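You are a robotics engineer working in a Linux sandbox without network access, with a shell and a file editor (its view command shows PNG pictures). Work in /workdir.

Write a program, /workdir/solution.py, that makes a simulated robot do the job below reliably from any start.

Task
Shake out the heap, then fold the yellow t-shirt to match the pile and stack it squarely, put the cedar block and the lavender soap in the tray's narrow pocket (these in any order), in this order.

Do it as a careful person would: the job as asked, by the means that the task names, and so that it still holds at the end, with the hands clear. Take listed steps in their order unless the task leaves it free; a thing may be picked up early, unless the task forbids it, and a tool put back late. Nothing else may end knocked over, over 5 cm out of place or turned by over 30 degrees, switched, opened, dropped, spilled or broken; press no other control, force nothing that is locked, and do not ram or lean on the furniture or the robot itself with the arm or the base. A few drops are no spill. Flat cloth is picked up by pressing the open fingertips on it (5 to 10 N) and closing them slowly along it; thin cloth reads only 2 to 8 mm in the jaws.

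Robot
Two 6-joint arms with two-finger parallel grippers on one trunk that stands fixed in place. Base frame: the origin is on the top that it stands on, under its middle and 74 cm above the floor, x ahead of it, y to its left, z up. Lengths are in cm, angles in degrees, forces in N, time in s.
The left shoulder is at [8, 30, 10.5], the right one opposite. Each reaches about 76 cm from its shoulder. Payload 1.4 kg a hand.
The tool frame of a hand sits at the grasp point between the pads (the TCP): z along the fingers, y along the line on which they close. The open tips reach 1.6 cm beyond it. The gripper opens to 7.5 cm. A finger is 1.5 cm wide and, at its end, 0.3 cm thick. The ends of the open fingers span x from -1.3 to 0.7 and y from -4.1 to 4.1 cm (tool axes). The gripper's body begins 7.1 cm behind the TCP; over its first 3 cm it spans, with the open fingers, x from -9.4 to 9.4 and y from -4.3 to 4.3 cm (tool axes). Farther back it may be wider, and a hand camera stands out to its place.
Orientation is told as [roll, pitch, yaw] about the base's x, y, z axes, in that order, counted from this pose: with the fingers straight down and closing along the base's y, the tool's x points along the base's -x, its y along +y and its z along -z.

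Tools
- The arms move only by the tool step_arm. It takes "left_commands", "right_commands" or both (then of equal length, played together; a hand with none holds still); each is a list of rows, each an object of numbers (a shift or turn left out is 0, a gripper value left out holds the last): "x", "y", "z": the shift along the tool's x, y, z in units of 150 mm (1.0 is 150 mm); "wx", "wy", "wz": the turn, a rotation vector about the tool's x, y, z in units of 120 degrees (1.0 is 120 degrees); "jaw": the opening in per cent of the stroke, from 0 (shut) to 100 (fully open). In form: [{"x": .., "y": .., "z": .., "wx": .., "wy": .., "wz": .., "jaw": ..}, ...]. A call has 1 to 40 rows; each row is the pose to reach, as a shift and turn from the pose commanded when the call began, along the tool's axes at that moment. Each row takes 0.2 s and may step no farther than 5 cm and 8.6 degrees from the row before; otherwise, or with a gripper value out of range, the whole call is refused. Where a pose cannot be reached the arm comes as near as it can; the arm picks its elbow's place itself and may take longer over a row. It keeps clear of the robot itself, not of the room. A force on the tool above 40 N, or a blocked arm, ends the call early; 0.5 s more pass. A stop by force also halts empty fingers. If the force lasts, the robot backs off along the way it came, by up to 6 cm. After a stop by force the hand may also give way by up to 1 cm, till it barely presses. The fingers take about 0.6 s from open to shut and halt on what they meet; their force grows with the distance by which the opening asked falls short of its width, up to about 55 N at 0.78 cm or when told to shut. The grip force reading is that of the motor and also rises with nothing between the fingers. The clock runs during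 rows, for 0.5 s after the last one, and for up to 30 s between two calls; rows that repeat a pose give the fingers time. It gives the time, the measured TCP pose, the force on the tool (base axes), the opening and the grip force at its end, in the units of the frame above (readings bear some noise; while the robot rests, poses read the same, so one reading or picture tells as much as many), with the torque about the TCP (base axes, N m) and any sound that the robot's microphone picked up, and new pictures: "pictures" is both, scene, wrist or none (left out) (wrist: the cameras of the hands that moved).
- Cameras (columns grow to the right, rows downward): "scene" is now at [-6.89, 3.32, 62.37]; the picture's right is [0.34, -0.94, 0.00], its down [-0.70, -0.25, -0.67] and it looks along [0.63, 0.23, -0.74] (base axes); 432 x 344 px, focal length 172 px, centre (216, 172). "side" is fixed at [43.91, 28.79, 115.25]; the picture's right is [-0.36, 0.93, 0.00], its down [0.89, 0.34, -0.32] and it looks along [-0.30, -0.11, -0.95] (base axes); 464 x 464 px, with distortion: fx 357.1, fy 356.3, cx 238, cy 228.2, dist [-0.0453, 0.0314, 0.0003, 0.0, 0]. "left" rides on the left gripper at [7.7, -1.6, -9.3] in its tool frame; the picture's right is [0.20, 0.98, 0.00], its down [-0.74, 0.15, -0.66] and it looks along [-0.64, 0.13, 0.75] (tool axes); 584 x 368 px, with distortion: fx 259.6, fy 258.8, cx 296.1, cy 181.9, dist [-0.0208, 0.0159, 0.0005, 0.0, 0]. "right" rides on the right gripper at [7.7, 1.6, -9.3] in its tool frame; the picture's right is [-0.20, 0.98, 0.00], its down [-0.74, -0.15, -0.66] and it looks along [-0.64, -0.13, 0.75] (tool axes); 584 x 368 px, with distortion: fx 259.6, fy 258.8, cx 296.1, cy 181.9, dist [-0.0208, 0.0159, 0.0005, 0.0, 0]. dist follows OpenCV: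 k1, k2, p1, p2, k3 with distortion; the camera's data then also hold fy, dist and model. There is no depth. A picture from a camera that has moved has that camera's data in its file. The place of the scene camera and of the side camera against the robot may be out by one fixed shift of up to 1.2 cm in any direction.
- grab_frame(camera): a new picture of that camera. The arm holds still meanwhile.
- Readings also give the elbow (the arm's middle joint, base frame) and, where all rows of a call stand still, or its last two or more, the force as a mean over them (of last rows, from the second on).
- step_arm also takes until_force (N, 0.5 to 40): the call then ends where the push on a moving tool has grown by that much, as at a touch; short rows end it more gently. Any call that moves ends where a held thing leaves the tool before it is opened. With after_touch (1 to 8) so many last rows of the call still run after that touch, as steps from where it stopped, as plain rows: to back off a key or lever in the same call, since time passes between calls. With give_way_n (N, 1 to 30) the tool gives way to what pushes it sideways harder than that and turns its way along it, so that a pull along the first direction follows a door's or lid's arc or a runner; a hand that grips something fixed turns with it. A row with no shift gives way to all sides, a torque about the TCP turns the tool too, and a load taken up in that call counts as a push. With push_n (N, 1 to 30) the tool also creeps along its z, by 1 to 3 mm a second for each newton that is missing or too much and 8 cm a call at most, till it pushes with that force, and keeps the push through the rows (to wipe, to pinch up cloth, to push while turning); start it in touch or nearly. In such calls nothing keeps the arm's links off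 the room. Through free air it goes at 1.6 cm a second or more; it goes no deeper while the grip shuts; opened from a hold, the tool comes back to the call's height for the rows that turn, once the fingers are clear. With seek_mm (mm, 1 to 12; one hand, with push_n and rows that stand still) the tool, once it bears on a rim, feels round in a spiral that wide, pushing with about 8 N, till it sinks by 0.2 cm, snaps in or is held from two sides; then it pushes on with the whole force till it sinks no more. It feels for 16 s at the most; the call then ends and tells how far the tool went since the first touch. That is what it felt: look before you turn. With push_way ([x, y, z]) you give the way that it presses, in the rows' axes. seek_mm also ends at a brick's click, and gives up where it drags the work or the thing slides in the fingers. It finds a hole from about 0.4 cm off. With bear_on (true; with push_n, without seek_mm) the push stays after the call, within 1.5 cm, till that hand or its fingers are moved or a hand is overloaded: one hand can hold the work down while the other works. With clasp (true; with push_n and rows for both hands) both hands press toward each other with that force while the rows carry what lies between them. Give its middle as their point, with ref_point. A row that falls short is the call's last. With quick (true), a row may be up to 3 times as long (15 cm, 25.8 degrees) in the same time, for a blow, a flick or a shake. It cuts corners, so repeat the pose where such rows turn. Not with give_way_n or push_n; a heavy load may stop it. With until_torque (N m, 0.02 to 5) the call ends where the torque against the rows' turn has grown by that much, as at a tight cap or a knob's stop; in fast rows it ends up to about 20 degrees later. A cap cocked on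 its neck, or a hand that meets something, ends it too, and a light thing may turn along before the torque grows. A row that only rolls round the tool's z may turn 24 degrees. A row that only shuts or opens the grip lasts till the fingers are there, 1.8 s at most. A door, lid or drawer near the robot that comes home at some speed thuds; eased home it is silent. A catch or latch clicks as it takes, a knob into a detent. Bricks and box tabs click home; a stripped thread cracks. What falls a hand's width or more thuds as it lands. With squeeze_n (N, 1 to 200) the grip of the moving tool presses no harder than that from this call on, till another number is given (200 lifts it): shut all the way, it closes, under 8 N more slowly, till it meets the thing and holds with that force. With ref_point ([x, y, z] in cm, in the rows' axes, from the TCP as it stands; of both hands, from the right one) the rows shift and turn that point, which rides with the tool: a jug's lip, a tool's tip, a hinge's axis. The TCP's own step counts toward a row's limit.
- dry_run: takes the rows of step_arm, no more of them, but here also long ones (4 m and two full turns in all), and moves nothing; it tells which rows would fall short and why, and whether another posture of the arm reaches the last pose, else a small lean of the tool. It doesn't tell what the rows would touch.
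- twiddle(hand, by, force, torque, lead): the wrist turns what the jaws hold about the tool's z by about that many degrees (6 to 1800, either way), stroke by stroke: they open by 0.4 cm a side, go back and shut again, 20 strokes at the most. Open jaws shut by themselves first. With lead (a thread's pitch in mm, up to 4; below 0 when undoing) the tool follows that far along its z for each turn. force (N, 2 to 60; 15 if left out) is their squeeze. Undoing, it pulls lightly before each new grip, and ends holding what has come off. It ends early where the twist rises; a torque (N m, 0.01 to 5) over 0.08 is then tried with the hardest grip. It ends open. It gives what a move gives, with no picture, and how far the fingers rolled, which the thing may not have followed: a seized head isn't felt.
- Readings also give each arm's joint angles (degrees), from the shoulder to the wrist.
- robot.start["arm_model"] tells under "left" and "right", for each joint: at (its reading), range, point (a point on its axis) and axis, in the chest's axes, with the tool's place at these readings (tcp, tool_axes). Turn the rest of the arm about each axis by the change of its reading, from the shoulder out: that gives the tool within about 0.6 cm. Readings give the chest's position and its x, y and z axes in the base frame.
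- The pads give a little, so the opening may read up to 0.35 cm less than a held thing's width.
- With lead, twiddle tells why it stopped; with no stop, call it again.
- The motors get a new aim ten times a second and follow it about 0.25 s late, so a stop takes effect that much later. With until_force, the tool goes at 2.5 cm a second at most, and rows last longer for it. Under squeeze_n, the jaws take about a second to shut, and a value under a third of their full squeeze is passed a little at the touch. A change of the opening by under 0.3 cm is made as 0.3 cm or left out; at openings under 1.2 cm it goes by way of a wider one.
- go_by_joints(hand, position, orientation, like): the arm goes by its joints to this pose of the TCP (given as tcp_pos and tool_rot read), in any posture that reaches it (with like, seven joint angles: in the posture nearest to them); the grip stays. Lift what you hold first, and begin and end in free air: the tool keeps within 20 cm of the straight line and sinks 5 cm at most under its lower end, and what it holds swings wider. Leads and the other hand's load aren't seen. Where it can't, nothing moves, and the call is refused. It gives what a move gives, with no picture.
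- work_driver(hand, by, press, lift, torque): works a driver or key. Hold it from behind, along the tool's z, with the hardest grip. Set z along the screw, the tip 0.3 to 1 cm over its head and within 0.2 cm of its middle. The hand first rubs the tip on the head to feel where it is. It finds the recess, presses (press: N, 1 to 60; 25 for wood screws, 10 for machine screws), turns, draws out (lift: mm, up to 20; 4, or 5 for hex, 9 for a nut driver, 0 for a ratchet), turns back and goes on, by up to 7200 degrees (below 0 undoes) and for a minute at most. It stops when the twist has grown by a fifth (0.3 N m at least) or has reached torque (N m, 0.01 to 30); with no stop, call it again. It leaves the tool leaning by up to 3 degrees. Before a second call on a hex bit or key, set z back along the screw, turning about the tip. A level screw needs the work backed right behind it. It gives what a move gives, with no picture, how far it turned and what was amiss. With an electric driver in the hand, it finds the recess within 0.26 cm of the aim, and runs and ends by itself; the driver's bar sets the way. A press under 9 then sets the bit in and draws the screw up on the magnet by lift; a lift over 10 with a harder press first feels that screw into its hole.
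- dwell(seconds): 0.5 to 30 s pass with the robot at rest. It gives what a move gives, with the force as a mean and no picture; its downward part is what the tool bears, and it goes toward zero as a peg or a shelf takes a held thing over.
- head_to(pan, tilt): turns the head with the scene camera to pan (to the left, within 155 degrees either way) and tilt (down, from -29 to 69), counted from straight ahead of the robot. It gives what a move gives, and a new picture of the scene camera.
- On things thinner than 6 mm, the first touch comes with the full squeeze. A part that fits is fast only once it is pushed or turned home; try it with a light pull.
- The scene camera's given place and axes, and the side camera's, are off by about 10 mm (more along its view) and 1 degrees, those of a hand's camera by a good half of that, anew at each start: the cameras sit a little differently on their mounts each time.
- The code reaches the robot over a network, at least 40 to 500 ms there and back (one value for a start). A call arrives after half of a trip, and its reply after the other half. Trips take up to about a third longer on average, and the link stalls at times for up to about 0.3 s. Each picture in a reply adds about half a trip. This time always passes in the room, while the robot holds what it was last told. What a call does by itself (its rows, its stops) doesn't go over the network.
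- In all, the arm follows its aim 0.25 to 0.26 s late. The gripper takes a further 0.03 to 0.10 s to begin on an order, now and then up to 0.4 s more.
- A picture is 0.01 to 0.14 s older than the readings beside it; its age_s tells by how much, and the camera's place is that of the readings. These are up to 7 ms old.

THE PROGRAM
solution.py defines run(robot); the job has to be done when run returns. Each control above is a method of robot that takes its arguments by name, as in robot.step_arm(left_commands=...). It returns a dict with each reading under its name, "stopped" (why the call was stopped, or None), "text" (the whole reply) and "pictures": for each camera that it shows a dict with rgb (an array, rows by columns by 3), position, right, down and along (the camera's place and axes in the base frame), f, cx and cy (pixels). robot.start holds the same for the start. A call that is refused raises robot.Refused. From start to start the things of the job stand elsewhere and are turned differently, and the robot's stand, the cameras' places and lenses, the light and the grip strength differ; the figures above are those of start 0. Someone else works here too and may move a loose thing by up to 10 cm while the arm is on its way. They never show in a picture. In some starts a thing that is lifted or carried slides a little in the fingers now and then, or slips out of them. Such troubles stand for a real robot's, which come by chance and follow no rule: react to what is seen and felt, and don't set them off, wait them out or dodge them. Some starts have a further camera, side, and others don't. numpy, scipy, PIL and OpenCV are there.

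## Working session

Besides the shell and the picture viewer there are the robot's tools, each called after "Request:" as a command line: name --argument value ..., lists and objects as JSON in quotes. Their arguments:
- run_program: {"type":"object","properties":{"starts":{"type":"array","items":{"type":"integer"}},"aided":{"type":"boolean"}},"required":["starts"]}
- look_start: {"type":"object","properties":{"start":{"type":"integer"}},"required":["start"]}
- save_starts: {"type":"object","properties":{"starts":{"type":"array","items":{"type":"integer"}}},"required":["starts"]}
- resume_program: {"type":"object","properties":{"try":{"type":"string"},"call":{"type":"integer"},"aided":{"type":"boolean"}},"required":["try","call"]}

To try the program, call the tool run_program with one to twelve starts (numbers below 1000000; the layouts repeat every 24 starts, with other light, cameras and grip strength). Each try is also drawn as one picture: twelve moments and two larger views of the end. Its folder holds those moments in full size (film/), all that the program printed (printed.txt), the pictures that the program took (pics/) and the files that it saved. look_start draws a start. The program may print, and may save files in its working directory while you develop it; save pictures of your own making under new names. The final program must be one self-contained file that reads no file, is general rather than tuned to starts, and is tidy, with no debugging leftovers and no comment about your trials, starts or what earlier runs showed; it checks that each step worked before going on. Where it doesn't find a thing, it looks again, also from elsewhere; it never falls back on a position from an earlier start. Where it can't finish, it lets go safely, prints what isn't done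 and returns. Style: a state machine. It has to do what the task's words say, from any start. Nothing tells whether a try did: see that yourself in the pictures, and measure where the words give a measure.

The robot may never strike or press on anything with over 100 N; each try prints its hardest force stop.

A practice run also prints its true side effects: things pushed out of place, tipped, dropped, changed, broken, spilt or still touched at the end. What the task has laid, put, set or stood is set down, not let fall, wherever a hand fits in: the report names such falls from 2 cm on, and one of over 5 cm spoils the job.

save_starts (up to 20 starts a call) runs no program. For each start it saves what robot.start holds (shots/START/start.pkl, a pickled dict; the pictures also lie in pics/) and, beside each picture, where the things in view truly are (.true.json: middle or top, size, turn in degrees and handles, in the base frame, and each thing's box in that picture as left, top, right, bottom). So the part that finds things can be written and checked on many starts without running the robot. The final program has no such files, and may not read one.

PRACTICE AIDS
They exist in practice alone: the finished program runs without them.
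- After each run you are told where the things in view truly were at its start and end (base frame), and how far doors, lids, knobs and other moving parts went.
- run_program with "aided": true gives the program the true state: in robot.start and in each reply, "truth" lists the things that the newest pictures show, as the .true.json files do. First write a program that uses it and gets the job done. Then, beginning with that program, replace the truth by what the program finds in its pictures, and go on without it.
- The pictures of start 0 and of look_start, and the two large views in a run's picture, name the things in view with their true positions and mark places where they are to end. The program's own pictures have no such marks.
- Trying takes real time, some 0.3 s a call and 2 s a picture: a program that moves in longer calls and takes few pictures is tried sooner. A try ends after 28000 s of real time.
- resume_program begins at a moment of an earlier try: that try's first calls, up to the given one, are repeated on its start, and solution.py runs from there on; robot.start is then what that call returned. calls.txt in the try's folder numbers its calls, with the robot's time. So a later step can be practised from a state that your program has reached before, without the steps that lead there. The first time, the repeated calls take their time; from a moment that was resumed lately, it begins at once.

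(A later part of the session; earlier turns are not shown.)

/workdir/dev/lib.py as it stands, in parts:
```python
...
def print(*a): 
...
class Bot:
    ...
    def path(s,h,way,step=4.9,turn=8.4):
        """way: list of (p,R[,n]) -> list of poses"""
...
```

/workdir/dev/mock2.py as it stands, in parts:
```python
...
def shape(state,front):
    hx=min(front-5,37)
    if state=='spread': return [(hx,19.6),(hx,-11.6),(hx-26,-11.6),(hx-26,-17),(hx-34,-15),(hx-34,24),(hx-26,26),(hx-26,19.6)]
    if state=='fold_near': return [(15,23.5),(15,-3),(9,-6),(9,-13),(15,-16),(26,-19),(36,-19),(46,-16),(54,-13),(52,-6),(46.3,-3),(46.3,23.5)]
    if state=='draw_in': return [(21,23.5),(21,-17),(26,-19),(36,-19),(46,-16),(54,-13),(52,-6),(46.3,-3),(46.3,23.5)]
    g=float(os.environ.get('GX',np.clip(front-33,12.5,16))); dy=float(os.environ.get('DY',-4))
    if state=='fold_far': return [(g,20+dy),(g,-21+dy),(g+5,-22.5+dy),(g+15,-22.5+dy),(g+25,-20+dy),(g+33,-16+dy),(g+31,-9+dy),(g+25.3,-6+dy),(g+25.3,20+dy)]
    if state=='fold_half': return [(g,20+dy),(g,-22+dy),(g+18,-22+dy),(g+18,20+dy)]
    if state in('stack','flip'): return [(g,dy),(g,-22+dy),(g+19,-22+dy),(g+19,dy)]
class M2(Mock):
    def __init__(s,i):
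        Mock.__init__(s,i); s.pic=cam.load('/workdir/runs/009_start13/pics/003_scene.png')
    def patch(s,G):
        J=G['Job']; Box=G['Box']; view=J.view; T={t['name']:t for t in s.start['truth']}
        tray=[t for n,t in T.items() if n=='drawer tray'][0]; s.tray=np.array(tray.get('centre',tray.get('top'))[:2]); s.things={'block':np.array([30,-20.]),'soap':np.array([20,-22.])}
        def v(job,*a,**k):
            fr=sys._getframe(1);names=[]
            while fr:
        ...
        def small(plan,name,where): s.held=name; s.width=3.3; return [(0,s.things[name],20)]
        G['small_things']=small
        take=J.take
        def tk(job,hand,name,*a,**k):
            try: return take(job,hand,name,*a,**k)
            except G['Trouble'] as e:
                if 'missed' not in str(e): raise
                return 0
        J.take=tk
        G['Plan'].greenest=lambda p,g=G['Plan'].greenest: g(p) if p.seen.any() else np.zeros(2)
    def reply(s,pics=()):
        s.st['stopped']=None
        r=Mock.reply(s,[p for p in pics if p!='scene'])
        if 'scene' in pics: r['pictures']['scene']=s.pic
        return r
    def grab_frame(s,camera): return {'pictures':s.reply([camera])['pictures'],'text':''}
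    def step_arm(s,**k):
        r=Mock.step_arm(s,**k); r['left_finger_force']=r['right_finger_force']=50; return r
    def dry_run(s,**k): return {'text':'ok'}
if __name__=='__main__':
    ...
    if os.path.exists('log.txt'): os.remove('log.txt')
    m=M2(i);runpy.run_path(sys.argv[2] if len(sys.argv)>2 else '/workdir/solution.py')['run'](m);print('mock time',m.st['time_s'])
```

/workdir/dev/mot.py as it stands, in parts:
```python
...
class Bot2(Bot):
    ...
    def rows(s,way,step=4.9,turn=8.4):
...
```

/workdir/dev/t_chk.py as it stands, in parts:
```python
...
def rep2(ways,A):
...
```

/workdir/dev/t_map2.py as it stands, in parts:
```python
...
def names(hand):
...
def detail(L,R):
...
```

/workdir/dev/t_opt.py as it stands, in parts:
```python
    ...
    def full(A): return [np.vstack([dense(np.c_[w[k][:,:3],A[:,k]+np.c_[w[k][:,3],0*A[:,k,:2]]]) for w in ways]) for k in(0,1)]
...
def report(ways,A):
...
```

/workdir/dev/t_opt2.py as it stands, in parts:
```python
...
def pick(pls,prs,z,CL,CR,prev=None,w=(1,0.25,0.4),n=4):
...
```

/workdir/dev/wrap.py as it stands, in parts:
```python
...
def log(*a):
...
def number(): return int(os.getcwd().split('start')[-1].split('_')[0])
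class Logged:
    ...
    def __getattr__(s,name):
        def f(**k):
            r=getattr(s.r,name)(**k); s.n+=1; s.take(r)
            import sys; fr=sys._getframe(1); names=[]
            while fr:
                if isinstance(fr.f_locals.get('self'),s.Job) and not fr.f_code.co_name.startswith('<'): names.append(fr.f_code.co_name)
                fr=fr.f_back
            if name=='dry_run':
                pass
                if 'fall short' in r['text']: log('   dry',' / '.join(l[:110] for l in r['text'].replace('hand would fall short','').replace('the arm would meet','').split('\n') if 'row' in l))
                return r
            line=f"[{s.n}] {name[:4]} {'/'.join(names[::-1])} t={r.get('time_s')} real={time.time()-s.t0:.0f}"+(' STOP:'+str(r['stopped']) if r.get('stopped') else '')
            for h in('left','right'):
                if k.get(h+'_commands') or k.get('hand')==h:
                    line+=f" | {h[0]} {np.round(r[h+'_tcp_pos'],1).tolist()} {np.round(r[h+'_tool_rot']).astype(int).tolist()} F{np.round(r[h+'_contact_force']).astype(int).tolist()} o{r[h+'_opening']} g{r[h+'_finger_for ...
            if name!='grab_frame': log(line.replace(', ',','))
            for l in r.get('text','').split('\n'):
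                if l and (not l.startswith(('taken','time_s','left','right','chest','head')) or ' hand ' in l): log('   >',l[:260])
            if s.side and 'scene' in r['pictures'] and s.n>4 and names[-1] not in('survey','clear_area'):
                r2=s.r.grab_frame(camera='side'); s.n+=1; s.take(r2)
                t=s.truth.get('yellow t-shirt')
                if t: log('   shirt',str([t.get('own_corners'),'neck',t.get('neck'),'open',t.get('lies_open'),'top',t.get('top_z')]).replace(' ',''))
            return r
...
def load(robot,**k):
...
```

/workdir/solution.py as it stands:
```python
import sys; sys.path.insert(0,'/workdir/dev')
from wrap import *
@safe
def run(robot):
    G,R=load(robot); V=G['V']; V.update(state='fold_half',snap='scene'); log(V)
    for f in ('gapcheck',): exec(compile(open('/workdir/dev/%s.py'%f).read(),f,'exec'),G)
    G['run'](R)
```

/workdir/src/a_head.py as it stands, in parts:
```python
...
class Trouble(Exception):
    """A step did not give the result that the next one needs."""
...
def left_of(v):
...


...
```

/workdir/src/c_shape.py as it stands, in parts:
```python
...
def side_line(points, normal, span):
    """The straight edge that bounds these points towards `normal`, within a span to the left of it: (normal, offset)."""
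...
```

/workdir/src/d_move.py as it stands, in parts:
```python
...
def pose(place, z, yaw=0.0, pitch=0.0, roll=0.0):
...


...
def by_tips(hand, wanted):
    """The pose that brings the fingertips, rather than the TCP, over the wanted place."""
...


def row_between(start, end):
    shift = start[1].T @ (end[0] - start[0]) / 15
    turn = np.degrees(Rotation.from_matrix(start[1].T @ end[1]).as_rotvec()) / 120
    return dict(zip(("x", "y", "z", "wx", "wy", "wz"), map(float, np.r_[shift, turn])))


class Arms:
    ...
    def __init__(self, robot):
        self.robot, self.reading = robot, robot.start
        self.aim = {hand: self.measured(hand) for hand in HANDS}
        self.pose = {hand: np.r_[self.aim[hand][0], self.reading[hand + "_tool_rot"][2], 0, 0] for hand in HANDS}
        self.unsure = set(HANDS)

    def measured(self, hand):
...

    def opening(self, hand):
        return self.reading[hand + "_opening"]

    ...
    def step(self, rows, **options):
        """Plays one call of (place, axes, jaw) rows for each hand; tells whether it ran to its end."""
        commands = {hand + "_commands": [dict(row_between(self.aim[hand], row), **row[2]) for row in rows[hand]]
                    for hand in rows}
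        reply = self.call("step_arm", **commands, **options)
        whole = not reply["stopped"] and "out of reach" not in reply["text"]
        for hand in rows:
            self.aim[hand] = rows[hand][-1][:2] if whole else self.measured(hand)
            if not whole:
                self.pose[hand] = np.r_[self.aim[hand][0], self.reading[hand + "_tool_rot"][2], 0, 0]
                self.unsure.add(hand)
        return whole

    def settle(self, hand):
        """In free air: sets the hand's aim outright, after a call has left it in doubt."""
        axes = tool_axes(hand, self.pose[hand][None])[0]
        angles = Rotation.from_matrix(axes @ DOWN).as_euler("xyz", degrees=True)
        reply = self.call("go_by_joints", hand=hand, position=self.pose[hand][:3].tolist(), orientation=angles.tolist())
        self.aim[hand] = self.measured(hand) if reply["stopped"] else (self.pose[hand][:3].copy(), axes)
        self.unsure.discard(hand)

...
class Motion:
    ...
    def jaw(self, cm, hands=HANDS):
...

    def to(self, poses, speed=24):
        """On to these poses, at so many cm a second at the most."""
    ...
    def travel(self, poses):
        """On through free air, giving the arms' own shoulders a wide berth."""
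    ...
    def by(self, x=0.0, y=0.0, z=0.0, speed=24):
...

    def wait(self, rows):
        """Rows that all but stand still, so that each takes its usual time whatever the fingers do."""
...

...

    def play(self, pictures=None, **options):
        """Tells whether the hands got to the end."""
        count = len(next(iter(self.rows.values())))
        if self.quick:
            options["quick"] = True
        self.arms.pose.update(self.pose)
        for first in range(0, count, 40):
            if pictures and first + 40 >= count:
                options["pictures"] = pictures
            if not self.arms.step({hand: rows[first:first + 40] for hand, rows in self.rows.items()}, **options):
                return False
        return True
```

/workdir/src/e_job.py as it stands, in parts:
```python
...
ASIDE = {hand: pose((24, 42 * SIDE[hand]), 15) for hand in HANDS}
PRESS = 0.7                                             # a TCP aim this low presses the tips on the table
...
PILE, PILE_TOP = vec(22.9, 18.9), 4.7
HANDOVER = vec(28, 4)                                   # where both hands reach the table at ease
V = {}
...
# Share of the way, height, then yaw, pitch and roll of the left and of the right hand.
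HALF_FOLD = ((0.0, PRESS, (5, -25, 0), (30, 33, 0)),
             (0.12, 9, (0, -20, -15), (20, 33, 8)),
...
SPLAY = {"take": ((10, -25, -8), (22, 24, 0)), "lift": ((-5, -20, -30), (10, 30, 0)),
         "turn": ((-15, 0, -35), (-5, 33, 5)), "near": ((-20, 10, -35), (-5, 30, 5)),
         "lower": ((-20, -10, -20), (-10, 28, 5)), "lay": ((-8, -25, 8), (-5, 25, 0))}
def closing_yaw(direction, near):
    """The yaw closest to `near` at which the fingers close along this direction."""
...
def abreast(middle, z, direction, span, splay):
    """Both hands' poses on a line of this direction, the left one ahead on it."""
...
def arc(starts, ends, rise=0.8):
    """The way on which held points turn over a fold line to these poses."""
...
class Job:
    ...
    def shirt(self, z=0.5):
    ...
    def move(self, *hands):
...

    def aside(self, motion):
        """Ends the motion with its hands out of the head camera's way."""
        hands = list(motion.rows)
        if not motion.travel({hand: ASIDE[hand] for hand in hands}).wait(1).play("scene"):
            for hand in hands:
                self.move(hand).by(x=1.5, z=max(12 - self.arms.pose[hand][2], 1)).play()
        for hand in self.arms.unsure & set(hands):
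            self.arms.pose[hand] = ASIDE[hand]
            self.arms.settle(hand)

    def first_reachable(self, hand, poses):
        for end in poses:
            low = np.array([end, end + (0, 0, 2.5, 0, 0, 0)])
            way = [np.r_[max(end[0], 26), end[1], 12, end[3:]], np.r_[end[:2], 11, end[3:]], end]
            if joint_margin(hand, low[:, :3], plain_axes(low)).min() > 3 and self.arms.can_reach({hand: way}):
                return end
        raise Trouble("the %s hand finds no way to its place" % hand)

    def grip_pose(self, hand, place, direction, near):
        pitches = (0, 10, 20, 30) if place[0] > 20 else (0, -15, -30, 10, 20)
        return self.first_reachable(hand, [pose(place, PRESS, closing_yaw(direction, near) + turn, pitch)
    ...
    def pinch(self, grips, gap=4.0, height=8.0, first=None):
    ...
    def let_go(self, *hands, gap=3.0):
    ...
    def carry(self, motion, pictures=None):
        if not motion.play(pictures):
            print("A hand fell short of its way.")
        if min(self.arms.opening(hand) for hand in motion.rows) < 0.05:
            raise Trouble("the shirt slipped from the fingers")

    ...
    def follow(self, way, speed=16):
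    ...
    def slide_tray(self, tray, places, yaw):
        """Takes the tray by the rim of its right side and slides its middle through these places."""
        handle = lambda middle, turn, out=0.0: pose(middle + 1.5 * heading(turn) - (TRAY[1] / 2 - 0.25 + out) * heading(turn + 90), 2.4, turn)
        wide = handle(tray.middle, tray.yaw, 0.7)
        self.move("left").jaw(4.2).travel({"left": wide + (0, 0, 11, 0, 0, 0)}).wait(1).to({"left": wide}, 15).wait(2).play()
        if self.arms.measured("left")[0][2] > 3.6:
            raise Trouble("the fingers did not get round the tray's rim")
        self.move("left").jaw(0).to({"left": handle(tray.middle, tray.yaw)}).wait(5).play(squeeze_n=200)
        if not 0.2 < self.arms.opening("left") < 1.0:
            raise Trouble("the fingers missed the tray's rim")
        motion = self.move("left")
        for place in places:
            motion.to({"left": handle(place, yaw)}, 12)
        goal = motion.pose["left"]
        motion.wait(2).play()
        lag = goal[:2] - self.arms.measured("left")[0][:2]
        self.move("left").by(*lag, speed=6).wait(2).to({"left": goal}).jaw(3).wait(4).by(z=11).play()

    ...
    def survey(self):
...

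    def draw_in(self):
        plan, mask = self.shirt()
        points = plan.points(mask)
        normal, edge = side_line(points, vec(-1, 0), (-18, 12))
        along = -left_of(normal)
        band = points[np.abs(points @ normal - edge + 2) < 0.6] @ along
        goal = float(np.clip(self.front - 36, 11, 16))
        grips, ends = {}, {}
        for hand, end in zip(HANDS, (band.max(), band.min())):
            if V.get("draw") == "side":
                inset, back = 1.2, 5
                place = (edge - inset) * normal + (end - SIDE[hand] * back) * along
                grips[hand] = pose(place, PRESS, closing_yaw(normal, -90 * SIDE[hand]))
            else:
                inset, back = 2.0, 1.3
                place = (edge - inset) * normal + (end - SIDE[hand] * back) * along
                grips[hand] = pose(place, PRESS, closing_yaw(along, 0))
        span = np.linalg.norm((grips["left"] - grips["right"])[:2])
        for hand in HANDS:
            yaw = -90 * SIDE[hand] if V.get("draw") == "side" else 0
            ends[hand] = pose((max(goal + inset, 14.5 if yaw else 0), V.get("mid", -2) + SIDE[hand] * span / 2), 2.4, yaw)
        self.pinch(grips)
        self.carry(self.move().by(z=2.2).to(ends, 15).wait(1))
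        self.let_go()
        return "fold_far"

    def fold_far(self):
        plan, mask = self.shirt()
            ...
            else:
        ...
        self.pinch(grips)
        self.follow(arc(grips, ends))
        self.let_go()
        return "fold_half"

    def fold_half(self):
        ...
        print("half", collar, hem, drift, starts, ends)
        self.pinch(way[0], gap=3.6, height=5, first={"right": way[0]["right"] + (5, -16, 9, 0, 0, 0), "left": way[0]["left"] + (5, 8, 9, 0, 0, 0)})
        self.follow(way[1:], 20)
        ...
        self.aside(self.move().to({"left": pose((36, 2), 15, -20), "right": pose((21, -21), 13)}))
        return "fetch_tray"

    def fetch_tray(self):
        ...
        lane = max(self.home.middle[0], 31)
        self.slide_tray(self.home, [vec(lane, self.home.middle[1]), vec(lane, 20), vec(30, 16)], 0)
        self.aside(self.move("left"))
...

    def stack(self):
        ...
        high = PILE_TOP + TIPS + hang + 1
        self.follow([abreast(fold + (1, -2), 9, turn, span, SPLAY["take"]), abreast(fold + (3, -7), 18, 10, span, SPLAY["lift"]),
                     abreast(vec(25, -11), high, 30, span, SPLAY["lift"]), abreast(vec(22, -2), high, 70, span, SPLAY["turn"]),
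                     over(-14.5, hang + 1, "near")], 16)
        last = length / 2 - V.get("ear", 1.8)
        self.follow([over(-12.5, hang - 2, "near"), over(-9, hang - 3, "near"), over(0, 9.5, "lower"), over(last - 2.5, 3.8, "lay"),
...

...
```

```bash
cd /workdir/dev; python3 - <<'E'
from t_opt2 import *
for y in (13,15,17,19):
  for x in (17,19):
    print(y,x)
    for L,R in (((5,-25,0),(30,30,0)),((10,-15,0),(20,30,0)),((20,-15,0),(20,30,0)),((-15,-5,0),(20,30,0)),((-20,5,0),(10,30,0)),((0,-10,-10),(15,30,10)),((10,-15,-10),(15,30,10))):
        l=by_tips('left',np.array([x+17.5,y,2.4,*L],float)); r=by_tips('right',np.array([x+1.4,y,2.4,*R],float))
        print('  ',L,R,detail(l,r))
E
```

```text
13 17
   (5, -25, 0) (30, 30, 0) upper-wrist 2.3, elbow-wrist 5.5, cam-rail 7.2 | own 11.6 3.5 | jm 3 51 point [-25.  -2.] [26. 14.]
   (10, -15, 0) (20, 30, 0) upper-wrist 1.5, cam-rail 4.9, elbow-wrist 5.9 | own 14.9 4.2 | jm 15 44 point [-15.  -3.] [28. 10.]
   (20, -15, 0) (20, 30, 0) upper-wrist 1.9, cam-rail 5.3, elbow-wrist 6.4 | own 16.4 4.2 | jm 18 44 point [-14.  -5.] [28. 10.]
   (-15, -5, 0) (20, 30, 0) upper-wrist 1.2, cam-rail 3.0, cam-m 5.4 | own 14.0 4.2 | jm 24 44 point [-5.  1.] [28. 10.]
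   (-20, 5, 0) (10, 30, 0) upper-wrist 1.6, cam-rail 2.0, cam-m 4.4 | own 14.6 5.6 | jm 36 37 point [ 5. -2.] [29.  5.]
   (0, -10, -10) (15, 30, 10) cam-rail 3.7, upper-wrist 5.1, cam-m 6.2 | own 14.6 3.8 | jm 25 57 point [-10. -10.] [26. 17.]
   (10, -15, -10) (15, 30, 10) cam-rail 4.2, upper-wrist 5.3, cam-m 6.7 | own 15.2 3.8 | jm 23 57 point [-13. -12.] [26. 17.]
13 19
   (5, -25, 0) (30, 30, 0) upper-wrist 1.6, elbow-wrist 4.0, cam-rail 6.6 | own 11.7 5.1 | jm 3 51 point [-22.  -4.] [26. 14.]
   (10, -15, 0) (20, 30, 0) upper-wrist 1.2, elbow-wrist 4.4, cam-rail 4.9 | own 14.7 5.6 | jm 12 45 point [-15.  -3.] [28. 10.]
   (20, -15, 0) (20, 30, 0) upper-wrist 1.8, elbow-wrist 5.0, cam-rail 5.3 | own 16.4 5.6 | jm 15 45 point [-14.  -5.] [28. 10.]
   (-15, -5, 0) (20, 30, 0) upper-wrist 1.1, cam-rail 3.0, elbow-wrist 4.4 | own 14.4 5.6 | jm 21 45 point [-5.  1.] [28. 10.]
   (-20, 5, 0) (10, 30, 0) upper-wrist 1.9, cam-rail 2.0, cam-m 4.4 | own 15.6 6.7 | jm 35 38 point [ 5. -2.] [29.  5.]
   (0, -10, -10) (15, 30, 10) cam-rail 3.7, upper-wrist 4.8, cam-m 6.2 | own 14.9 5.2 | jm 22 57 point [-10. -10.] [26. 17.]
   (10, -15, -10) (15, 30, 10) cam-rail 4.2, upper-wrist 5.0, elbow-wrist 6.5 | own 15.3 5.2 | jm 20 57 point [-13. -12.] [26. 17.]
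15 17
   (5, -25, 0) (30, 30, 0) upper-wrist 0.9, elbow-wrist 5.4, upper-rail 6.0 | own 11.2 4.8 | jm 3 48 point [-25.  -2.] [26. 14.]
   (10, -15, 0) (20, 30, 0) upper-wrist 0.0, cam-rail 4.9, elbow-wrist 5.8 | own 14.3 5.7 | jm 16 41 point [-15.  -3.] [28. 10.]
   (20, -15, 0) (20, 30, 0) upper-wrist 0.5, cam-rail 5.3, elbow-wrist 6.2 | own 15.8 5.7 | jm 18 41 point [-14.  -5.] [28. 10.]
   (-15, -5, 0) (20, 30, 0) upper-wrist -0.2, cam-rail 3.0, cam-m 5.4 | own 13.5 5.7 | jm 25 41 point [-5.  1.] [28. 10.]
   (-20, 5, 0) (10, 30, 0) upper-wrist 0.5, cam-rail 2.0, cam-m 4.4 | own 13.9 7.3 | jm 37 33 point [ 5. -2.] [29.  5.]
   (0, -10, -10) (15, 30, 10) upper-wrist 3.6, cam-rail 3.7, cam-m 6.2 | own 13.9 5.2 | jm 25 54 point [-10. -10.] [26. 17.]
   (10, -15, -10) (15, 30, 10) upper-wrist 3.8, cam-rail 4.2, cam-m 6.7 | own 14.5 5.2 | jm 23 54 point [-13. -12.] [26. 17.]
15 19
   (5, -25, 0) (30, 30, 0) upper-wrist 0.5, elbow-wrist 3.8, upper-rail 6.4 | own 11.3 6.2 | jm 3 49 point [-22.  -3.] [26. 14.]
   (10, -15, 0) (20, 30, 0) upper-wrist -0.1, elbow-wrist 4.3, cam-rail 4.9 | own 14.3 7.0 | jm 13 42 point [-15.  -3.] [28. 10.]
   (20, -15, 0) (20, 30, 0) upper-wrist 0.4, elbow-wrist 4.8, cam-rail 5.3 | own 15.8 7.0 | jm 16 42 point [-14.  -5.] [28. 10.]
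   (-15, -5, 0) (20, 30, 0) upper-wrist -0.0, cam-rail 3.0, elbow-wrist 4.4 | own 14.1 7.0 | jm 22 42 point [-5.  1.] [28. 10.]
   (-20, 5, 0) (10, 30, 0) upper-wrist 0.8, cam-rail 2.0, cam-m 4.4 | own 14.9 8.3 | jm 35 35 point [ 5. -2.] [29.  5.]
   (0, -10, -10) (15, 30, 10) upper-wrist 3.5, cam-rail 3.7, elbow-wrist 5.8 | own 14.4 6.5 | jm 22 55 point [-10. -10.] [26. 17.]
   (10, -15, -10) (15, 30, 10) upper-wrist 3.7, cam-rail 4.2, elbow-wrist 6.0 | own 14.7 6.5 | jm 20 55 point [-13. -12.] [26. 17.]
17 17
   (5, -25, 0) (30, 30, 0) upper-wrist -0.5, upper-rail 4.7, elbow-wrist 5.3 | own 11.0 6.3 | jm 4 45 point [-25.  -2.] [26. 14.]
   (10, -15, 0) (20, 30, 0) upper-wrist -1.4, cam-rail 4.9, upper-m 5.7 | own 13.8 7.4 | jm 16 38 point [-15.  -3.] [28. 10.]
   (20, -15, 0) (20, 30, 0) upper-wrist -1.0, cam-rail 5.3, elbow-wrist 6.0 | own 15.1 7.4 | jm 19 38 point [-14.  -5.] [28. 10.]
   (-15, -5, 0) (20, 30, 0) upper-wrist -1.5, cam-rail 3.0, cam-m 5.4 | own 13.0 7.4 | jm 25 38 point [-5.  1.] [28. 10.]
   (-20, 5, 0) (10, 30, 0) upper-wrist -0.6, cam-rail 2.0, cam-m 4.4 | own 13.0 9.0 | jm 38 30 point [ 5. -2.] [29.  5.]
   (0, -10, -10) (15, 30, 10) upper-wrist 2.1, cam-rail 3.7, cam-m 6.2 | own 13.3 6.8 | jm 25 52 point [-10. -10.] [26. 17.]
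   (10, -15, -10) (15, 30, 10) upper-wrist 2.3, cam-rail 4.2, elbow-wrist 6.7 | own 13.7 6.8 | jm 22 52 point [-13. -12.] [26. 17.]
17 19
   (5, -25, 0) (30, 30, 0) upper-wrist -0.6, elbow-wrist 3.7, upper-rail 5.1 | own 10.9 7.6 | jm 3 46 point [-23.  -3.] [26. 14.]
   (10, -15, 0) (20, 30, 0) upper-wrist -1.5, elbow-wrist 4.3, cam-rail 4.9 | own 13.8 8.5 | jm 14 39 point [-15.  -3.] [28. 10.]
   (20, -15, 0) (20, 30, 0) upper-wrist -1.0, elbow-wrist 4.6, cam-rail 5.3 | own 15.2 8.5 | jm 16 39 point [-14.  -5.] [28. 10.]
   (-15, -5, 0) (20, 30, 0) upper-wrist -1.3, cam-rail 3.0, elbow-wrist 4.5 | own 13.6 8.5 | jm 23 39 point [-5.  1.] [28. 10.]
   (-20, 5, 0) (10, 30, 0) upper-wrist -0.2, cam-rail 2.0, cam-m 4.4 | own 14.4 10.0 | jm 36 31 point [ 5. -2.] [29.  5.]
   (0, -10, -10) (15, 30, 10) upper-wrist 2.3, cam-rail 3.7, elbow-wrist 5.4 | own 13.9 8.0 | jm 22 52 point [-10. -10.] [26. 17.]
   (10, -15, -10) (15, 30, 10) upper-wrist 2.5, cam-rail 4.2, elbow-wrist 5.5 | own 14.1 8.0 | jm 20 52 point [-13. -12.] [26. 17.]
19 17
   (5, -25, 0) (30, 30, 0) upper-wrist -1.9, upper-rail 3.5, upper-m 4.0 | own 10.7 7.9 | jm 5 42 point [-25.  -2.] [26. 14.]
   (10, -15, 0) (20, 30, 0) upper-wrist -2.8, upper-m 4.1, upper-rail 4.4 | own 13.2 9.1 | jm 17 34 point [-15.  -3.] [28. 10.]
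   (20, -15, 0) (20, 30, 0) upper-wrist -2.4, upper-m 4.5, upper-rail 4.6 | own 14.4 9.1 | jm 19 34 point [-14.  -5.] [28. 10.]
   (-15, -5, 0) (20, 30, 0) upper-wrist -2.8, cam-rail 3.0, upper-m 4.2 | own 12.6 9.1 | jm 26 34 point [-5.  1.] [28. 10.]
   (-20, 5, 0) (10, 30, 0) upper-wrist -1.6, cam-rail 2.0, upper-fore 3.9 | own 12.2 10.9 | jm 38 25 point [ 5. -2.] [29.  5.]
   (0, -10, -10) (15, 30, 10) upper-wrist 0.6, cam-rail 3.7, elbow-wrist 6.1 | own 12.7 8.5 | jm 25 49 point [-10. -10.] [26. 17.]
   (10, -15, -10) (15, 30, 10) upper-wrist 0.8, cam-rail 4.2, elbow-wrist 6.2 | own 13.0 8.5 | jm 22 49 point [-13. -12.] [26. 17.]
19 19
   (5, -25, 0) (30, 30, 0) upper-wrist -2.1, elbow-wrist 3.7, upper-rail 3.8 | own 10.6 9.0 | jm 3 42 point [-23.  -3.] [26. 14.]
   (10, -15, 0) (20, 30, 0) upper-wrist -3.0, elbow-wrist 4.3, upper-m 4.4 | own 13.3 10.1 | jm 14 35 point [-15.  -3.] [28. 10.]
   (20, -15, 0) (20, 30, 0) upper-wrist -2.5, elbow-wrist 4.5, upper-m 4.7 | own 14.6 10.1 | jm 16 35 point [-14.  -5.] [28. 10.]
   (-15, -5, 0) (20, 30, 0) upper-wrist -2.5, cam-rail 3.0, upper-fore 4.4 | own 13.3 10.1 | jm 24 35 point [-5.  1.] [28. 10.]
   (-20, 5, 0) (10, 30, 0) upper-wrist -0.9, cam-rail 2.0, upper-fore 3.8 | own 13.9 11.7 | jm 37 26 point [ 5. -2.] [29.  5.]
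   (0, -10, -10) (15, 30, 10) upper-wrist 0.9, cam-rail 3.7, elbow-wrist 5.0 | own 13.3 9.6 | jm 22 49 point [-10. -10.] [26. 17.]
   (10, -15, -10) (15, 30, 10) upper-wrist 1.0, cam-rail 4.2, elbow-wrist 5.1 | own 13.6 9.6 | jm 19 49 point [-13. -12.] [26. 17.]
```

```bash
cd /workdir/dev; python3 - <<'E'
from t_opt2 import *
Y=np.arange(-50,51,10);Pi=np.arange(-30,31,7.5)
for tag,y,z,lr,rr in(('down',-18.4,10,(-40,-25,-10),(-8,0,8)),('land',-24,4,(-40,-30,-20),(-8,0,10)),('sweep',-26.3,4,(-40,-30,-20),(-8,0,10))):
    print(tag,y); cases=((16.3,1.2),(18,0),(16.3,-1.2))
    pick([(x+17.5,y+d) for x,d in cases],[(x+1.4,y+d) for x,d in cases],z,(Y,Pi,lr),(Y,Pi,rr),n=3)
ways=[]
for x,dy in((17,0),(16,1.5),(16,-1.5),(18,1.5),(18,-1.5)):
    ys=np.array([13.6,9,-4.5,-18.4,-24,-26.3])+dy; zs=[2.4,9,15,10,3.9,3.9]
    ways.append([np.c_[np.full(6,x+d),ys,zs,np.zeros(6)] for d in(17.9,0.8)])
A=np.array([[(10,-18,-4),(20,30,4)],[(0,-10,-25),(5,28,12)],[(0,-12,-30),(0,26,5)],[(-15,0,-33),(-5,18,0)],[(-22,0,-38),(-5,8,-6)],[(-22,0,-38),(-5,8,-6)]],float)
rep2(ways,A); report(ways[:1],A)
E
```

```text
down -18.4
  0.20 [  0.  -8. -40.] [ 0. 22.  8.] cam-rail 4.2, cam-m 5.9, cam-fing 6.0 | own 20.9 4.3 | jm 34 28 point [ -6. -40.] [22.  8.]
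  0.20 [  0. -15. -40.] [ 0. 22.  0.] cam-rail 4.0, cam-m 5.8, cam-wrist 6.5 | own 20.9 5.4 | jm 26 24 point [-11. -40.] [22.  0.]
  0.21 [  0. -15. -40.] [ 0. 15.  8.] cam-rail 3.9, cam-m 5.5, cam-wrist 5.6 | own 20.9 5.1 | jm 26 26 point [-11. -40.] [15.  8.]
land -24
  0.34 [-10.  22. -40.] [-10.   0.  10.] cam-rail 4.4, cam-fing 5.2, wrist-wrist 5.5 | own 20.4 0.3 | jm 45 31 point [ 10. -43.] [ 2. 10.]
  0.35 [-10.  15. -40.] [-10.   0.  10.] cam-rail 3.9, cam-fing 5.2, rod-rail 5.7 | own 20.2 0.3 | jm 36 31 point [  5. -42.] [ 2. 10.]
  0.35 [-10.  30. -40.] [-10.   0.  10.] wrist-wrist 4.6, rail-wrist 5.0, cam-rail 5.2 | own 20.2 0.3 | jm 53 31 point [ 15. -44.] [ 2. 10.]
sweep -26.3
  0.48 [-10.  22. -40.] [-10.  -8.  10.] cam-rail 4.1, rail-wrist 4.2, cam-fing 5.0 | own 19.7 -0.6 | jm 36 27 point [ 10. -43.] [-6. 11.]
  0.52 [-10.  15. -40.] [-20.   0.  10.] cam-rail 4.6, cam-fing 5.7, rod-rail 6.4 | own 19.3 -0.1 | jm 25 30 point [  5. -42.] [3. 9.]
  0.53 [-10.  15. -40.] [-20.  -8.  10.] cam-rail 4.5, cam-fing 5.6, rod-rail 5.9 | own 19.3 0.5 | jm 25 28 point [  5. -42.] [-4. 12.]
cam 4.0@0.7 upper 2.2@0.0 rest 5.5@0.3 own 2.2@5.0 jm 2.6@4.3 ownL 14.3@0.0
cam 4.0@0.7 upper 1.2@0.0 rest 5.7@0.3 own 2.0@5.0 jm 2.3@3.7 ownL 13.8@1.0
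cam 4.0@0.7 upper 3.4@0.0 rest 6.5@0.3 own 0.2@5.0 jm 2.5@4.0 ownL 14.8@0.0
cam 4.0@0.7 upper 1.1@0.0 rest 4.5@0.3 own 4.0@5.0 jm 2.4@3.0 ownL 13.9@1.0
cam 4.0@0.7 upper 3.0@0.0 rest 5.3@0.3 own 2.2@5.0 jm 2.8@5.0 ownL 14.7@0.0
min gap 2.2 own -1.8 jm 3
   [35. 14.  2.] [18. 14.  2.] [ 10. -18.  -4.  20.  30.   4.] upper-wrist 2.2, cam-rail 5.0, elbow-wrist 5.9 | own 14.3 4.6 | jm 15 49 point [-17.  -7.] [26. 14.]
   [35.  9.  9.] [18.  9.  9.] [  0. -10. -25.   5.  28.  12.] cam-rail 4.5, elbow-wrist 6.8, cam-m 6.8 | own 14.4 5.9 | jm 21 42 point [ -9. -25.] [26. 14.]
   [35. -4. 15.] [18. -4. 15.] [  0. -12. -30.   0.  26.   5.] cam-rail 4.6, cam-m 6.7, cam-fing 7.4 | own 16.8 7.5 | jm 11 21 point [-10. -30.] [26.  5.]
   [ 35. -18.  10.] [ 18. -18.  10.] [-15.   0. -33.  -5.  18.   0.] cam-rail 5.0, cam-m 6.8, cam-fing 7.0 | own 20.0 5.7 | jm 4 21 point [ -5. -37.] [18. -2.]
   [ 35. -24.   4.] [ 18. -24.   4.] [-22.   0. -38.  -5.   8.  -6.] cam-rail 5.7, cam-m 7.5, cam-wrist 7.7 | own 18.9 0.1 | jm 6 29 point [ -8. -47.] [ 7. -7.]
   [ 35. -26.   4.] [ 18. -26.   4.] [-22.   0. -38.  -5.   8.  -6.] cam-rail 6.1, cam-m 8.1, cam-fing 8.2 | own 18.4 -1.8 | jm 3 29 point [ -7. -51.] [ 7. -7.]
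```

```bash
cd /workdir; python3 - <<'E'
import re
p='src/d_move.py'; s=open(p).read()
s=s.replace('''        self.pose = {hand: np.r_[self.aim[hand][0], self.reading[hand + "_tool_rot"][2], 0, 0] for hand in HANDS}
''','''        self.pose = {hand: self.measured_pose(hand) for hand in HANDS}
''')
s=s.replace('''    def opening(self, hand):''','''    def measured_pose(self, hand):
        roll, pitch, yaw = self.reading[hand + "_tool_rot"]
        return np.r_[self.reading[hand + "_tcp_pos"], yaw, -pitch, roll]

    def opening(self, hand):''')
s=s.replace('''self.pose[hand] = np.r_[self.aim[hand][0], self.reading[hand + "_tool_rot"][2], 0, 0]''','self.pose[hand] = self.measured_pose(hand)')
s=s.replace('''        self.aim[hand] = self.measured(hand) if reply["stopped"] else (self.pose[hand][:3].copy(), axes)
        self.unsure.discard(hand)''','''        if reply["stopped"]:
            self.aim[hand], self.pose[hand] = self.measured(hand), self.measured_pose(hand)
            raise Trouble("the %s arm was stopped" % hand)
        self.aim[hand] = self.pose[hand][:3].copy(), axes
        self.unsure.discard(hand)''')
s=s.replace('''        """Tells whether the hands got to the end."""''','''        """Tells whether the hands got to the end, or very nearly."""''')
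s=s.replace('''                return False
        return True''','''                return all(np.linalg.norm((self.arms.pose[hand] - self.pose[hand])[:3]) < slack for hand in self.rows)
        return True''')
s=s.replace("def play(self, pictures=None, **options):","def play(self, pictures=None, slack=0.0, **options):").replace("got to the end, or very nearly.","got to the end, or were held up within the slack of it.")
open(p,'w').write(s)

p='src/e_job.py'; s=open(p).read()
a=s.index('HALF_FOLD = ('); b=s.index('SPLAY =')
s=s[:a]+'''HALF_FOLD = ((0.0, PRESS, (8, -20, 0), (15, 28, 0)),
             (0.0, 3, (8, -20, -10), (12, 28, 20)),
             (0.12, 9, (0, -10, -25), (5, 28, 15)),
             (0.48, 15, (0, -12, -30), (0, 26, 8)),
             (0.85, 10, (-10, 0, -30), (0, 26, 8)),
             (1.0, 3.9, (-15, 8, -30), (-6, 18, 6)))
'''+s[b:]
s=s.replace('''HANDOVER = ''','''STRIP = vec(17, 18.5)                                   # the near hem corner's place for the last fold
TRAY_NEAR = vec(30, 18.5)                               # the tray's place while the shirt is stacked
HANDOVER = ''')
a=s.index('    def aside(self, motion):'); b=s.index('    def first_reachable')
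s=s[:a]+'''    def aside(self, motion):
        """Ends the motion with its hands out of the head camera's way."""
        hands = list(motion.rows)
        if not motion.travel({hand: ASIDE[hand] for hand in hands}).wait(1).play("scene"):
            self.retreat(hands)
        for hand in self.arms.unsure & set(hands):
            self.arms.settle(hand)

    def retreat(self, hands):
        """From anywhere to the side: one hand after the other, the farther one first."""
        for hand in sorted(hands, key=lambda hand: -self.arms.pose[hand][0]):
            x, y, z = self.arms.pose[hand][:3]
            self.move(hand).by(x=2, z=max(11 - z, 2)).play()
            if SIDE[hand] * y < 15:
                self.move(hand).by(x=max(22 - x, 0), y=SIDE[hand] * 15 - y).play()
            if not self.move(hand).travel({hand: ASIDE[hand]}).play():
                self.arms.pose[hand] = ASIDE[hand]
            self.arms.settle(hand)

'''+s[b:]
s=s.replace('''        if not motion.play(pictures):
            print("A hand fell short of its way.")
''','''        if not motion.play(pictures, slack=3):
            raise Trouble("a hand fell short of its way")
''')
a=s.index('    def draw_in(self):'); b=s.index('    def fold_far(self):')
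s=s[:a]+'''    def drag(self, way, x):
        """Takes the near (-1) or far (1) folded edge by its ends and draws it square to this x."""
        plan, mask = self.shirt()
        points = plan.points(mask)
        normal, edge = side_line(points, vec(way, 0), sorted(way * (points[:, 1].mean() + vec(-14, 14))))
        along, inset = way * left_of(normal), V.get("band", 2.0)
        band = points[np.abs(points @ normal - edge + inset) < 0.6] @ along
        grips, ends = {}, {}
        for hand, end in zip(HANDS, (band.max() - 1.3, band.min() + 1.3)):
            grips[hand] = pose((edge - inset) * normal + end * along, PRESS, closing_yaw(along, 0))
            ends[hand] = pose((x - way * inset, STRIP[1] + end - band.max()), 2.6)
        print("drag", grips, ends)
        self.pinch(grips)
        self.carry(self.move().by(z=2.2).to(ends, 15).wait(1))
        self.let_go()

    def draw_in(self):
        self.drag(-1, np.clip(self.front - 36, 11.5, STRIP[0]))
        return "fold_far"

    def draw_out(self):
        self.drag(1, STRIP[0] + self.size[1])
        return "fold_half"

'''+s[b:]
s=s.replace('''        self.follow(arc(grips, ends))
        self.let_go()
        return "fold_half"''','''        self.follow(arc(grips, ends))
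        self.let_go()
        return "draw_out"''')
a=s.index('        self.pinch(way[0], gap=3.6'); b=s.index('        return "fetch_tray"')
s=s[:a]+'''        self.pinch({"right": way[0]["right"]}, gap=3.6, height=6)
        self.carry(self.move("right").to(way[1]))
        self.pinch({"left": way[0]["left"]}, gap=3.6, height=6, first={"left": way[0]["left"] + (3, 12, 11, 0, 0, 0)})
        self.follow(way[1:], 20)
        self.move().jaw(2.5).wait(3).by(y=-2.3, speed=10).by(x=0.5, z=4, speed=12).play()
        self.aside(self.move().to({"left": pose((38, 2), 15, -10, 0, -10), "right": pose((21, -23), 13, 0, 10)}))
'''+s[b:]
s=s.replace("vec(lane, 20), vec(30, 16)]","vec(lane, TRAY_NEAR[1] + 4), TRAY_NEAR]")
a=s.index('        self.follow([abreast(fold + (1, -2)'); b=s.index('        last = length / 2')
s=s[:a]+'''        self.follow([abreast(fold + (0, -2), 9, turn, span, SPLAY["take"]), abreast(fold + (0, -7), 18, 10, span, SPLAY["lift"]),
                     abreast(vec(26, -9), high, 30, span, SPLAY["lift"]), abreast(vec(23, 0), high, 70, span, SPLAY["turn"]),
                     over(-14.5, hang + 1, "near")], 16)
'''+s[b:]
s=s.replace('''        self.move("left").by(*lag, speed=6).wait(2).to({"left": goal}).jaw(3).wait(4).by(z=11).play()''','''        if np.linalg.norm(lag) < 3:
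            self.move("left").by(*lag, speed=6).wait(2).to({"left": goal}).play()
        self.move("left").jaw(3).wait(4).by(z=11).play()''')
open(p,'w').write(s)

p='dev/mock2.py'; s=open(p).read()
a=s.index("    g=float("); b=s.index("class M2")
s=s[:a]+'''    g=float(np.clip(front-36,11.5,17)); dy=float(os.environ.get('DY',0))-1.5; a=17+float(os.environ.get('DX',0))
    if state=='fold_far': return [(g,20+dy),(g,-20+dy),(g+5,-22+dy),(g+15,-22+dy),(g+25,-19+dy),(g+34,-12+dy),(g+29,-4+dy),(g+25.3,-4.5+dy),(g+25.3,20+dy)]
    strip=lambda g,h:[(g,h+dy),(g,-20+dy),(g+4,-22+dy),(g+15,-22+dy),(g+19,-20+dy),(g+19,h+dy)]
    if state=='draw_out': return strip(g,20)
    if state=='fold_half': return strip(a,20)
    if state=='stack': return strip(a,0)
'''+s[b:]
open(p,'w').write(s)
E
sed -i "s/state='fold_half'/state='draw_out'/" solution.py
for e in "DX=0 DY=0" "DX=-1.5 DY=1.5" "DX=1.5 DY=1.5" "DX=-1.5 DY=-1.5"; do echo $e; env $e python3 dev/mock2.py 196; grep -A1 "gap\|Error" /tmp/mock_start196/log.txt | cut -c1-150 | grep -v stow | head -30; done
```

```text
DX=0 DY=0
mock time 144.4
   gap 5.0 row 0 own -0.2 row 4 of 7
[14] step fold_half t=29.3 real=1 | l [35.0,-21.2,7.9] [-34,-12,-14] F[1,-1,0] o2.5 g50 | r [18.3,-22.3,7.9] [6,-18,-6] F[0,0,-1] o2.5 g50
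--
   gap 30.0 row 0 own -0.5 row 10 of 24
--
   gap 44.4 row 5 own -0.9 row 3 of 11
   gap 19.2 row 9 own 0.2 row 0 of 14
--
   gap 30.0 row 0 own -0.5 row 10 of 22
DX=-1.5 DY=1.5
mock time 144.4
   gap 1.5 row 10 own 4.5 row 1 of 19
[9] step fold_half/pinch t=18.3 real=1 | r [16.0,18.9,0.7] [0,-28,16] F[0,0,-1] o0.5 g50
--
   gap 2.7 row 7 own 7.2 row 0 of 15
[11] step fold_half/pinch t=23.3 real=1 | l [33.3,19.2,0.7] [0,20,9] F[1,-1,0] o0.5 g50
--
   gap 30.0 row 0 own -0.5 row 10 of 24
--
   gap 44.4 row 5 own -0.9 row 3 of 11
   gap 19.2 row 9 own 0.2 row 0 of 14
--
   gap 30.0 row 0 own -0.5 row 10 of 22
DX=1.5 DY=1.5
mock time 144.2
   gap 2.5 row 7 own 7.9 row 0 of 15
[11] step fold_half/pinch t=23.1 real=1 | l [36.3,19.2,0.7] [0,20,9] F[1,-1,0] o0.5 g50
--
   gap 30.0 row 0 own -0.5 row 10 of 24
--
   gap 44.4 row 5 own -0.9 row 3 of 11
   gap 19.2 row 9 own 0.2 row 0 of 14
--
   gap 30.0 row 0 own -0.5 row 10 of 22
DX=-1.5 DY=-1.5
mock time 144.4
   gap 4.8 row 0 own 0.2 row 15 of 17
[12] step fold_half/follow/carry t=27.2 real=0 | l [33.0,-20.6,3.9] [-30,-8,-14] F[1,-1,0] o0.5 g50 | r [16.5,-22.0,3.9] [6,-18,-5] F[0,0,-1] o0.5 g50
--
   gap 4.9 row 0 own -1.5 row 4 of 7
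[14] step fold_half t=29.3 real=1 | l [33.5,-22.9,7.9] [-35,-12,-14] F[1,-1,0] o2.5 g50 | r [17.0,-24.3,7.9] [6,-18,-5] F[0,0,-1] o2.5 g50
   gap 7.5 row 0 own 0.3 row 0 of 13
[15] step fold_half/aside t=32.6 real=1 | l [24.0,42.0,15.0] [0,0,0] F[1,-1,0] o2.5 g50 | r [24.0,-42.0,15.0] [0,0,0] F[0,0,-1] o2.5 g50
--
   gap 30.0 row 0 own -0.5 row 10 of 24
--
   gap 44.4 row 5 own -0.9 row 3 of 11
   gap 19.2 row 9 own 0.2 row 0 of 14
--
   gap 30.0 row 0 own -0.5 row 10 of 22MOCK: falls short left 2.7 [17.55092783 26.40647885 27.25292285] [-35. -10.  72.] [-21.44672081 -46.84194672 101.33475382  87.          75.25913658
  51.85355626]
MOCK: falls short left 2.6 [17.5550618  26.29725856 27.54856153] [-38.04628226  -9.9983118   72.52905804] [-28.76817523 -48.18758857 102.01234389  87.          69.4978822
  46.66378813]
MOCK: falls short left 2.3 [17.5608318  26.14506464 27.54999998] [-38.04588717  -9.96308409  72.52806706] [-26.05698225 -48.49787804 102.21016551  87.          71.00871404
  49.05177818]
MOCK: falls short left 2.5 [17.55568565 26.28078966 27.45946957] [-38.04625966  -9.99448486  72.52895391] [-28.49066539 -48.37222764 102.32973902  87.          69.65049377
  46.91017096]
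```

```bash
cd /workdir; python3 - <<'E'
p='src/e_job.py'; s=open(p).read()
s=s.replace("(1.0, 3.9, (-15, 8, -30), (-6, 18, 6)))","(1.0, 3.9, (-20, 8, -30), (-8, 11, 4)))").replace("(0.85, 10, (-10, 0, -30), (0, 26, 8))","(0.85, 10, (-12, 0, -30), (-3, 23, 8))")
open(p,'w').write(s)
p='dev/mock2.py'; s=open(p).read()
s=s.replace('''        J.take=tk
''','''        J.take=tk
        s.rec=[]; step=G['Arms'].step
        def st(arms,rows,**o):
            fr=sys._getframe(1);names=[]
            while fr:
                if type(fr.f_locals.get('self')) is J: names.append(fr.f_code.co_name)
                fr=fr.f_back
            for i in range(len(next(iter(rows.values())))): s.rec.append(('/'.join(names[::-1][:2]),[(rows[h][i] if h in rows else arms.aim[h])[:2] for h in G['HANDS']]))
            return step(arms,rows,**o)
        G['Arms'].step=st
''')
s=s.replace("print('mock time',m.st['time_s'])","print('mock time',m.st['time_s'])\n    if os.environ.get('REC'): pickle.dump(m.rec,open(os.environ['REC'],'wb'))")
open(p,'w').write(s)
E
cat > dev/probe_sol.py <<'E'
"""as solution.py: dry-runs the recorded mock paths in /workdir/out/rec/*.pkl"""
import sys; sys.path.insert(0,'/workdir/dev')
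from wrap import *
import pickle
from scipy.spatial.transform import Rotation as Rot
@safe
def run(robot):
    G,R=load(robot,side=False); job=G['Job'](robot); job.survey(); A=job.arms; H=G['HANDS']
    files=sorted(glob.glob('/workdir/out/rec/*.pkl'))[number()//24%4::4]
    for f in files:
        rec=pickle.load(open(f,'rb')); P=np.array([[r[1][k][0] for k in(0,1)] for r in rec]); Q=np.array([[r[1][k][1] for k in(0,1)] for r in rec])
        home=np.flatnonzero(np.abs(P-[(24,42,15),(24,-42,15)]).max((1,2))<0.2)
        for a,b in zip(home,home[1:]):
            if b-a<4: continue
            F=np.c_[P.reshape(len(P),-1),15*Q.reshape(len(Q),-1)]; idx=list(range(a,b+1))
            while len(idx)>41:
                X=F[idx]; d=X[2:]-X[:-2]; e=X[1:-1]-X[:-2]; t=np.clip((e*d).sum(1)/((d*d).sum(1)+1e-9),0,1)
                idx.pop(1+int(np.linalg.norm(e-t[:,None]*d,axis=1).argmin()))
            idx=idx[1:]
            try: t=robot.dry_run(**{h+'_commands':[G['row_between'](A.aim[h],(P[i,k],Q[i,k])) for i in idx] for k,h in enumerate(H)})['text']
            except robot.Refused as e: log(f[-14:],rec[a+3][0],'refused',str(e)[:100]); continue
            if 'fall short' in t:
                import re
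                for l in t.split('\n'):
                    m=re.search(r'(left|right).*?row (\d+)',l)
                    if m:
                        i=idx[int(m[2])-1]; k=H.index(m[1]); log(f[-14:],rec[i][0],P[i,k].round(1),Rot.from_matrix(Q[i,k]@G['DOWN']).as_euler('ZYX',degrees=True).round()*(1,-1,1),l[:230].replace('hand would fall short','').replace('the arm would meet',''))
    log('done')
E
mkdir -p out/rec; rm -f out/rec/*; sed -i "s/state='draw_out'/state='draw_in'/" solution.py
for c in "196 0 0" "2 -1.5 1.5" "12 1.5 1.5" "0 -1.5 -1.5" "16 1.5 -1.5" "8 0 2.5" "17 0 -2.5" "6 -2.5 0"; do set -- $c; REC=/workdir/out/rec/s$1_$2_$3.pkl DX=$2 DY=$3 python3 dev/mock2.py $1 2>&1 | grep -v "^ " | cut -c1-90| tail -3; grep -B8 Error /tmp/mock_start$1/log.txt; done; cp solution.py dev/stub_main.py; cp dev/probe_sol.py solution.py; ls out/rec
```

```text
MOCK: falls short left 2.7 [17.55092783 26.40647885 27.25292285] [-35. -10.  72.] [-21.446
mock time 165.4
MOCK: falls short left 2.6 [17.5550618  26.29725856 27.54856153] [-38.04628226  -9.9983118
mock time 170.2
MOCK: falls short left 2.3 [17.5608318  26.14506464 27.54999998] [-38.04588717  -9.9630840
mock time 161.8
MOCK: falls short left 2.5 [17.55568565 26.28078966 27.45946957] [-38.04625966  -9.9944848
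mock time 165.8
MOCK: falls short left 2.3 [17.56037937 26.15698817 27.50136106] [-38.04593309  -9.9658326
mock time 167.4
MOCK: falls short left 2.5 [17.55559974 26.28305727 27.44747749] [-38.04626306  -9.9950115
mock time 165.6
MOCK: falls short left 2.5 [17.55486988 26.30232576 27.41719378] [-38.04628822  -9.9994900
mock time 167.2
MOCK: falls short left 2.6 [17.556137   26.26887655 27.54999998] [-38.04624024  -9.9917188
mock time 166.8
s0_-1.5_-1.5.pkl
s12_1.5_1.5.pkl
s16_1.5_-1.5.pkl
s17_0_-2.5.pkl
s196_0_0.pkl
s2_-1.5_1.5.pkl
s6_-2.5_0.pkl
s8_0_2.5.pkl
```

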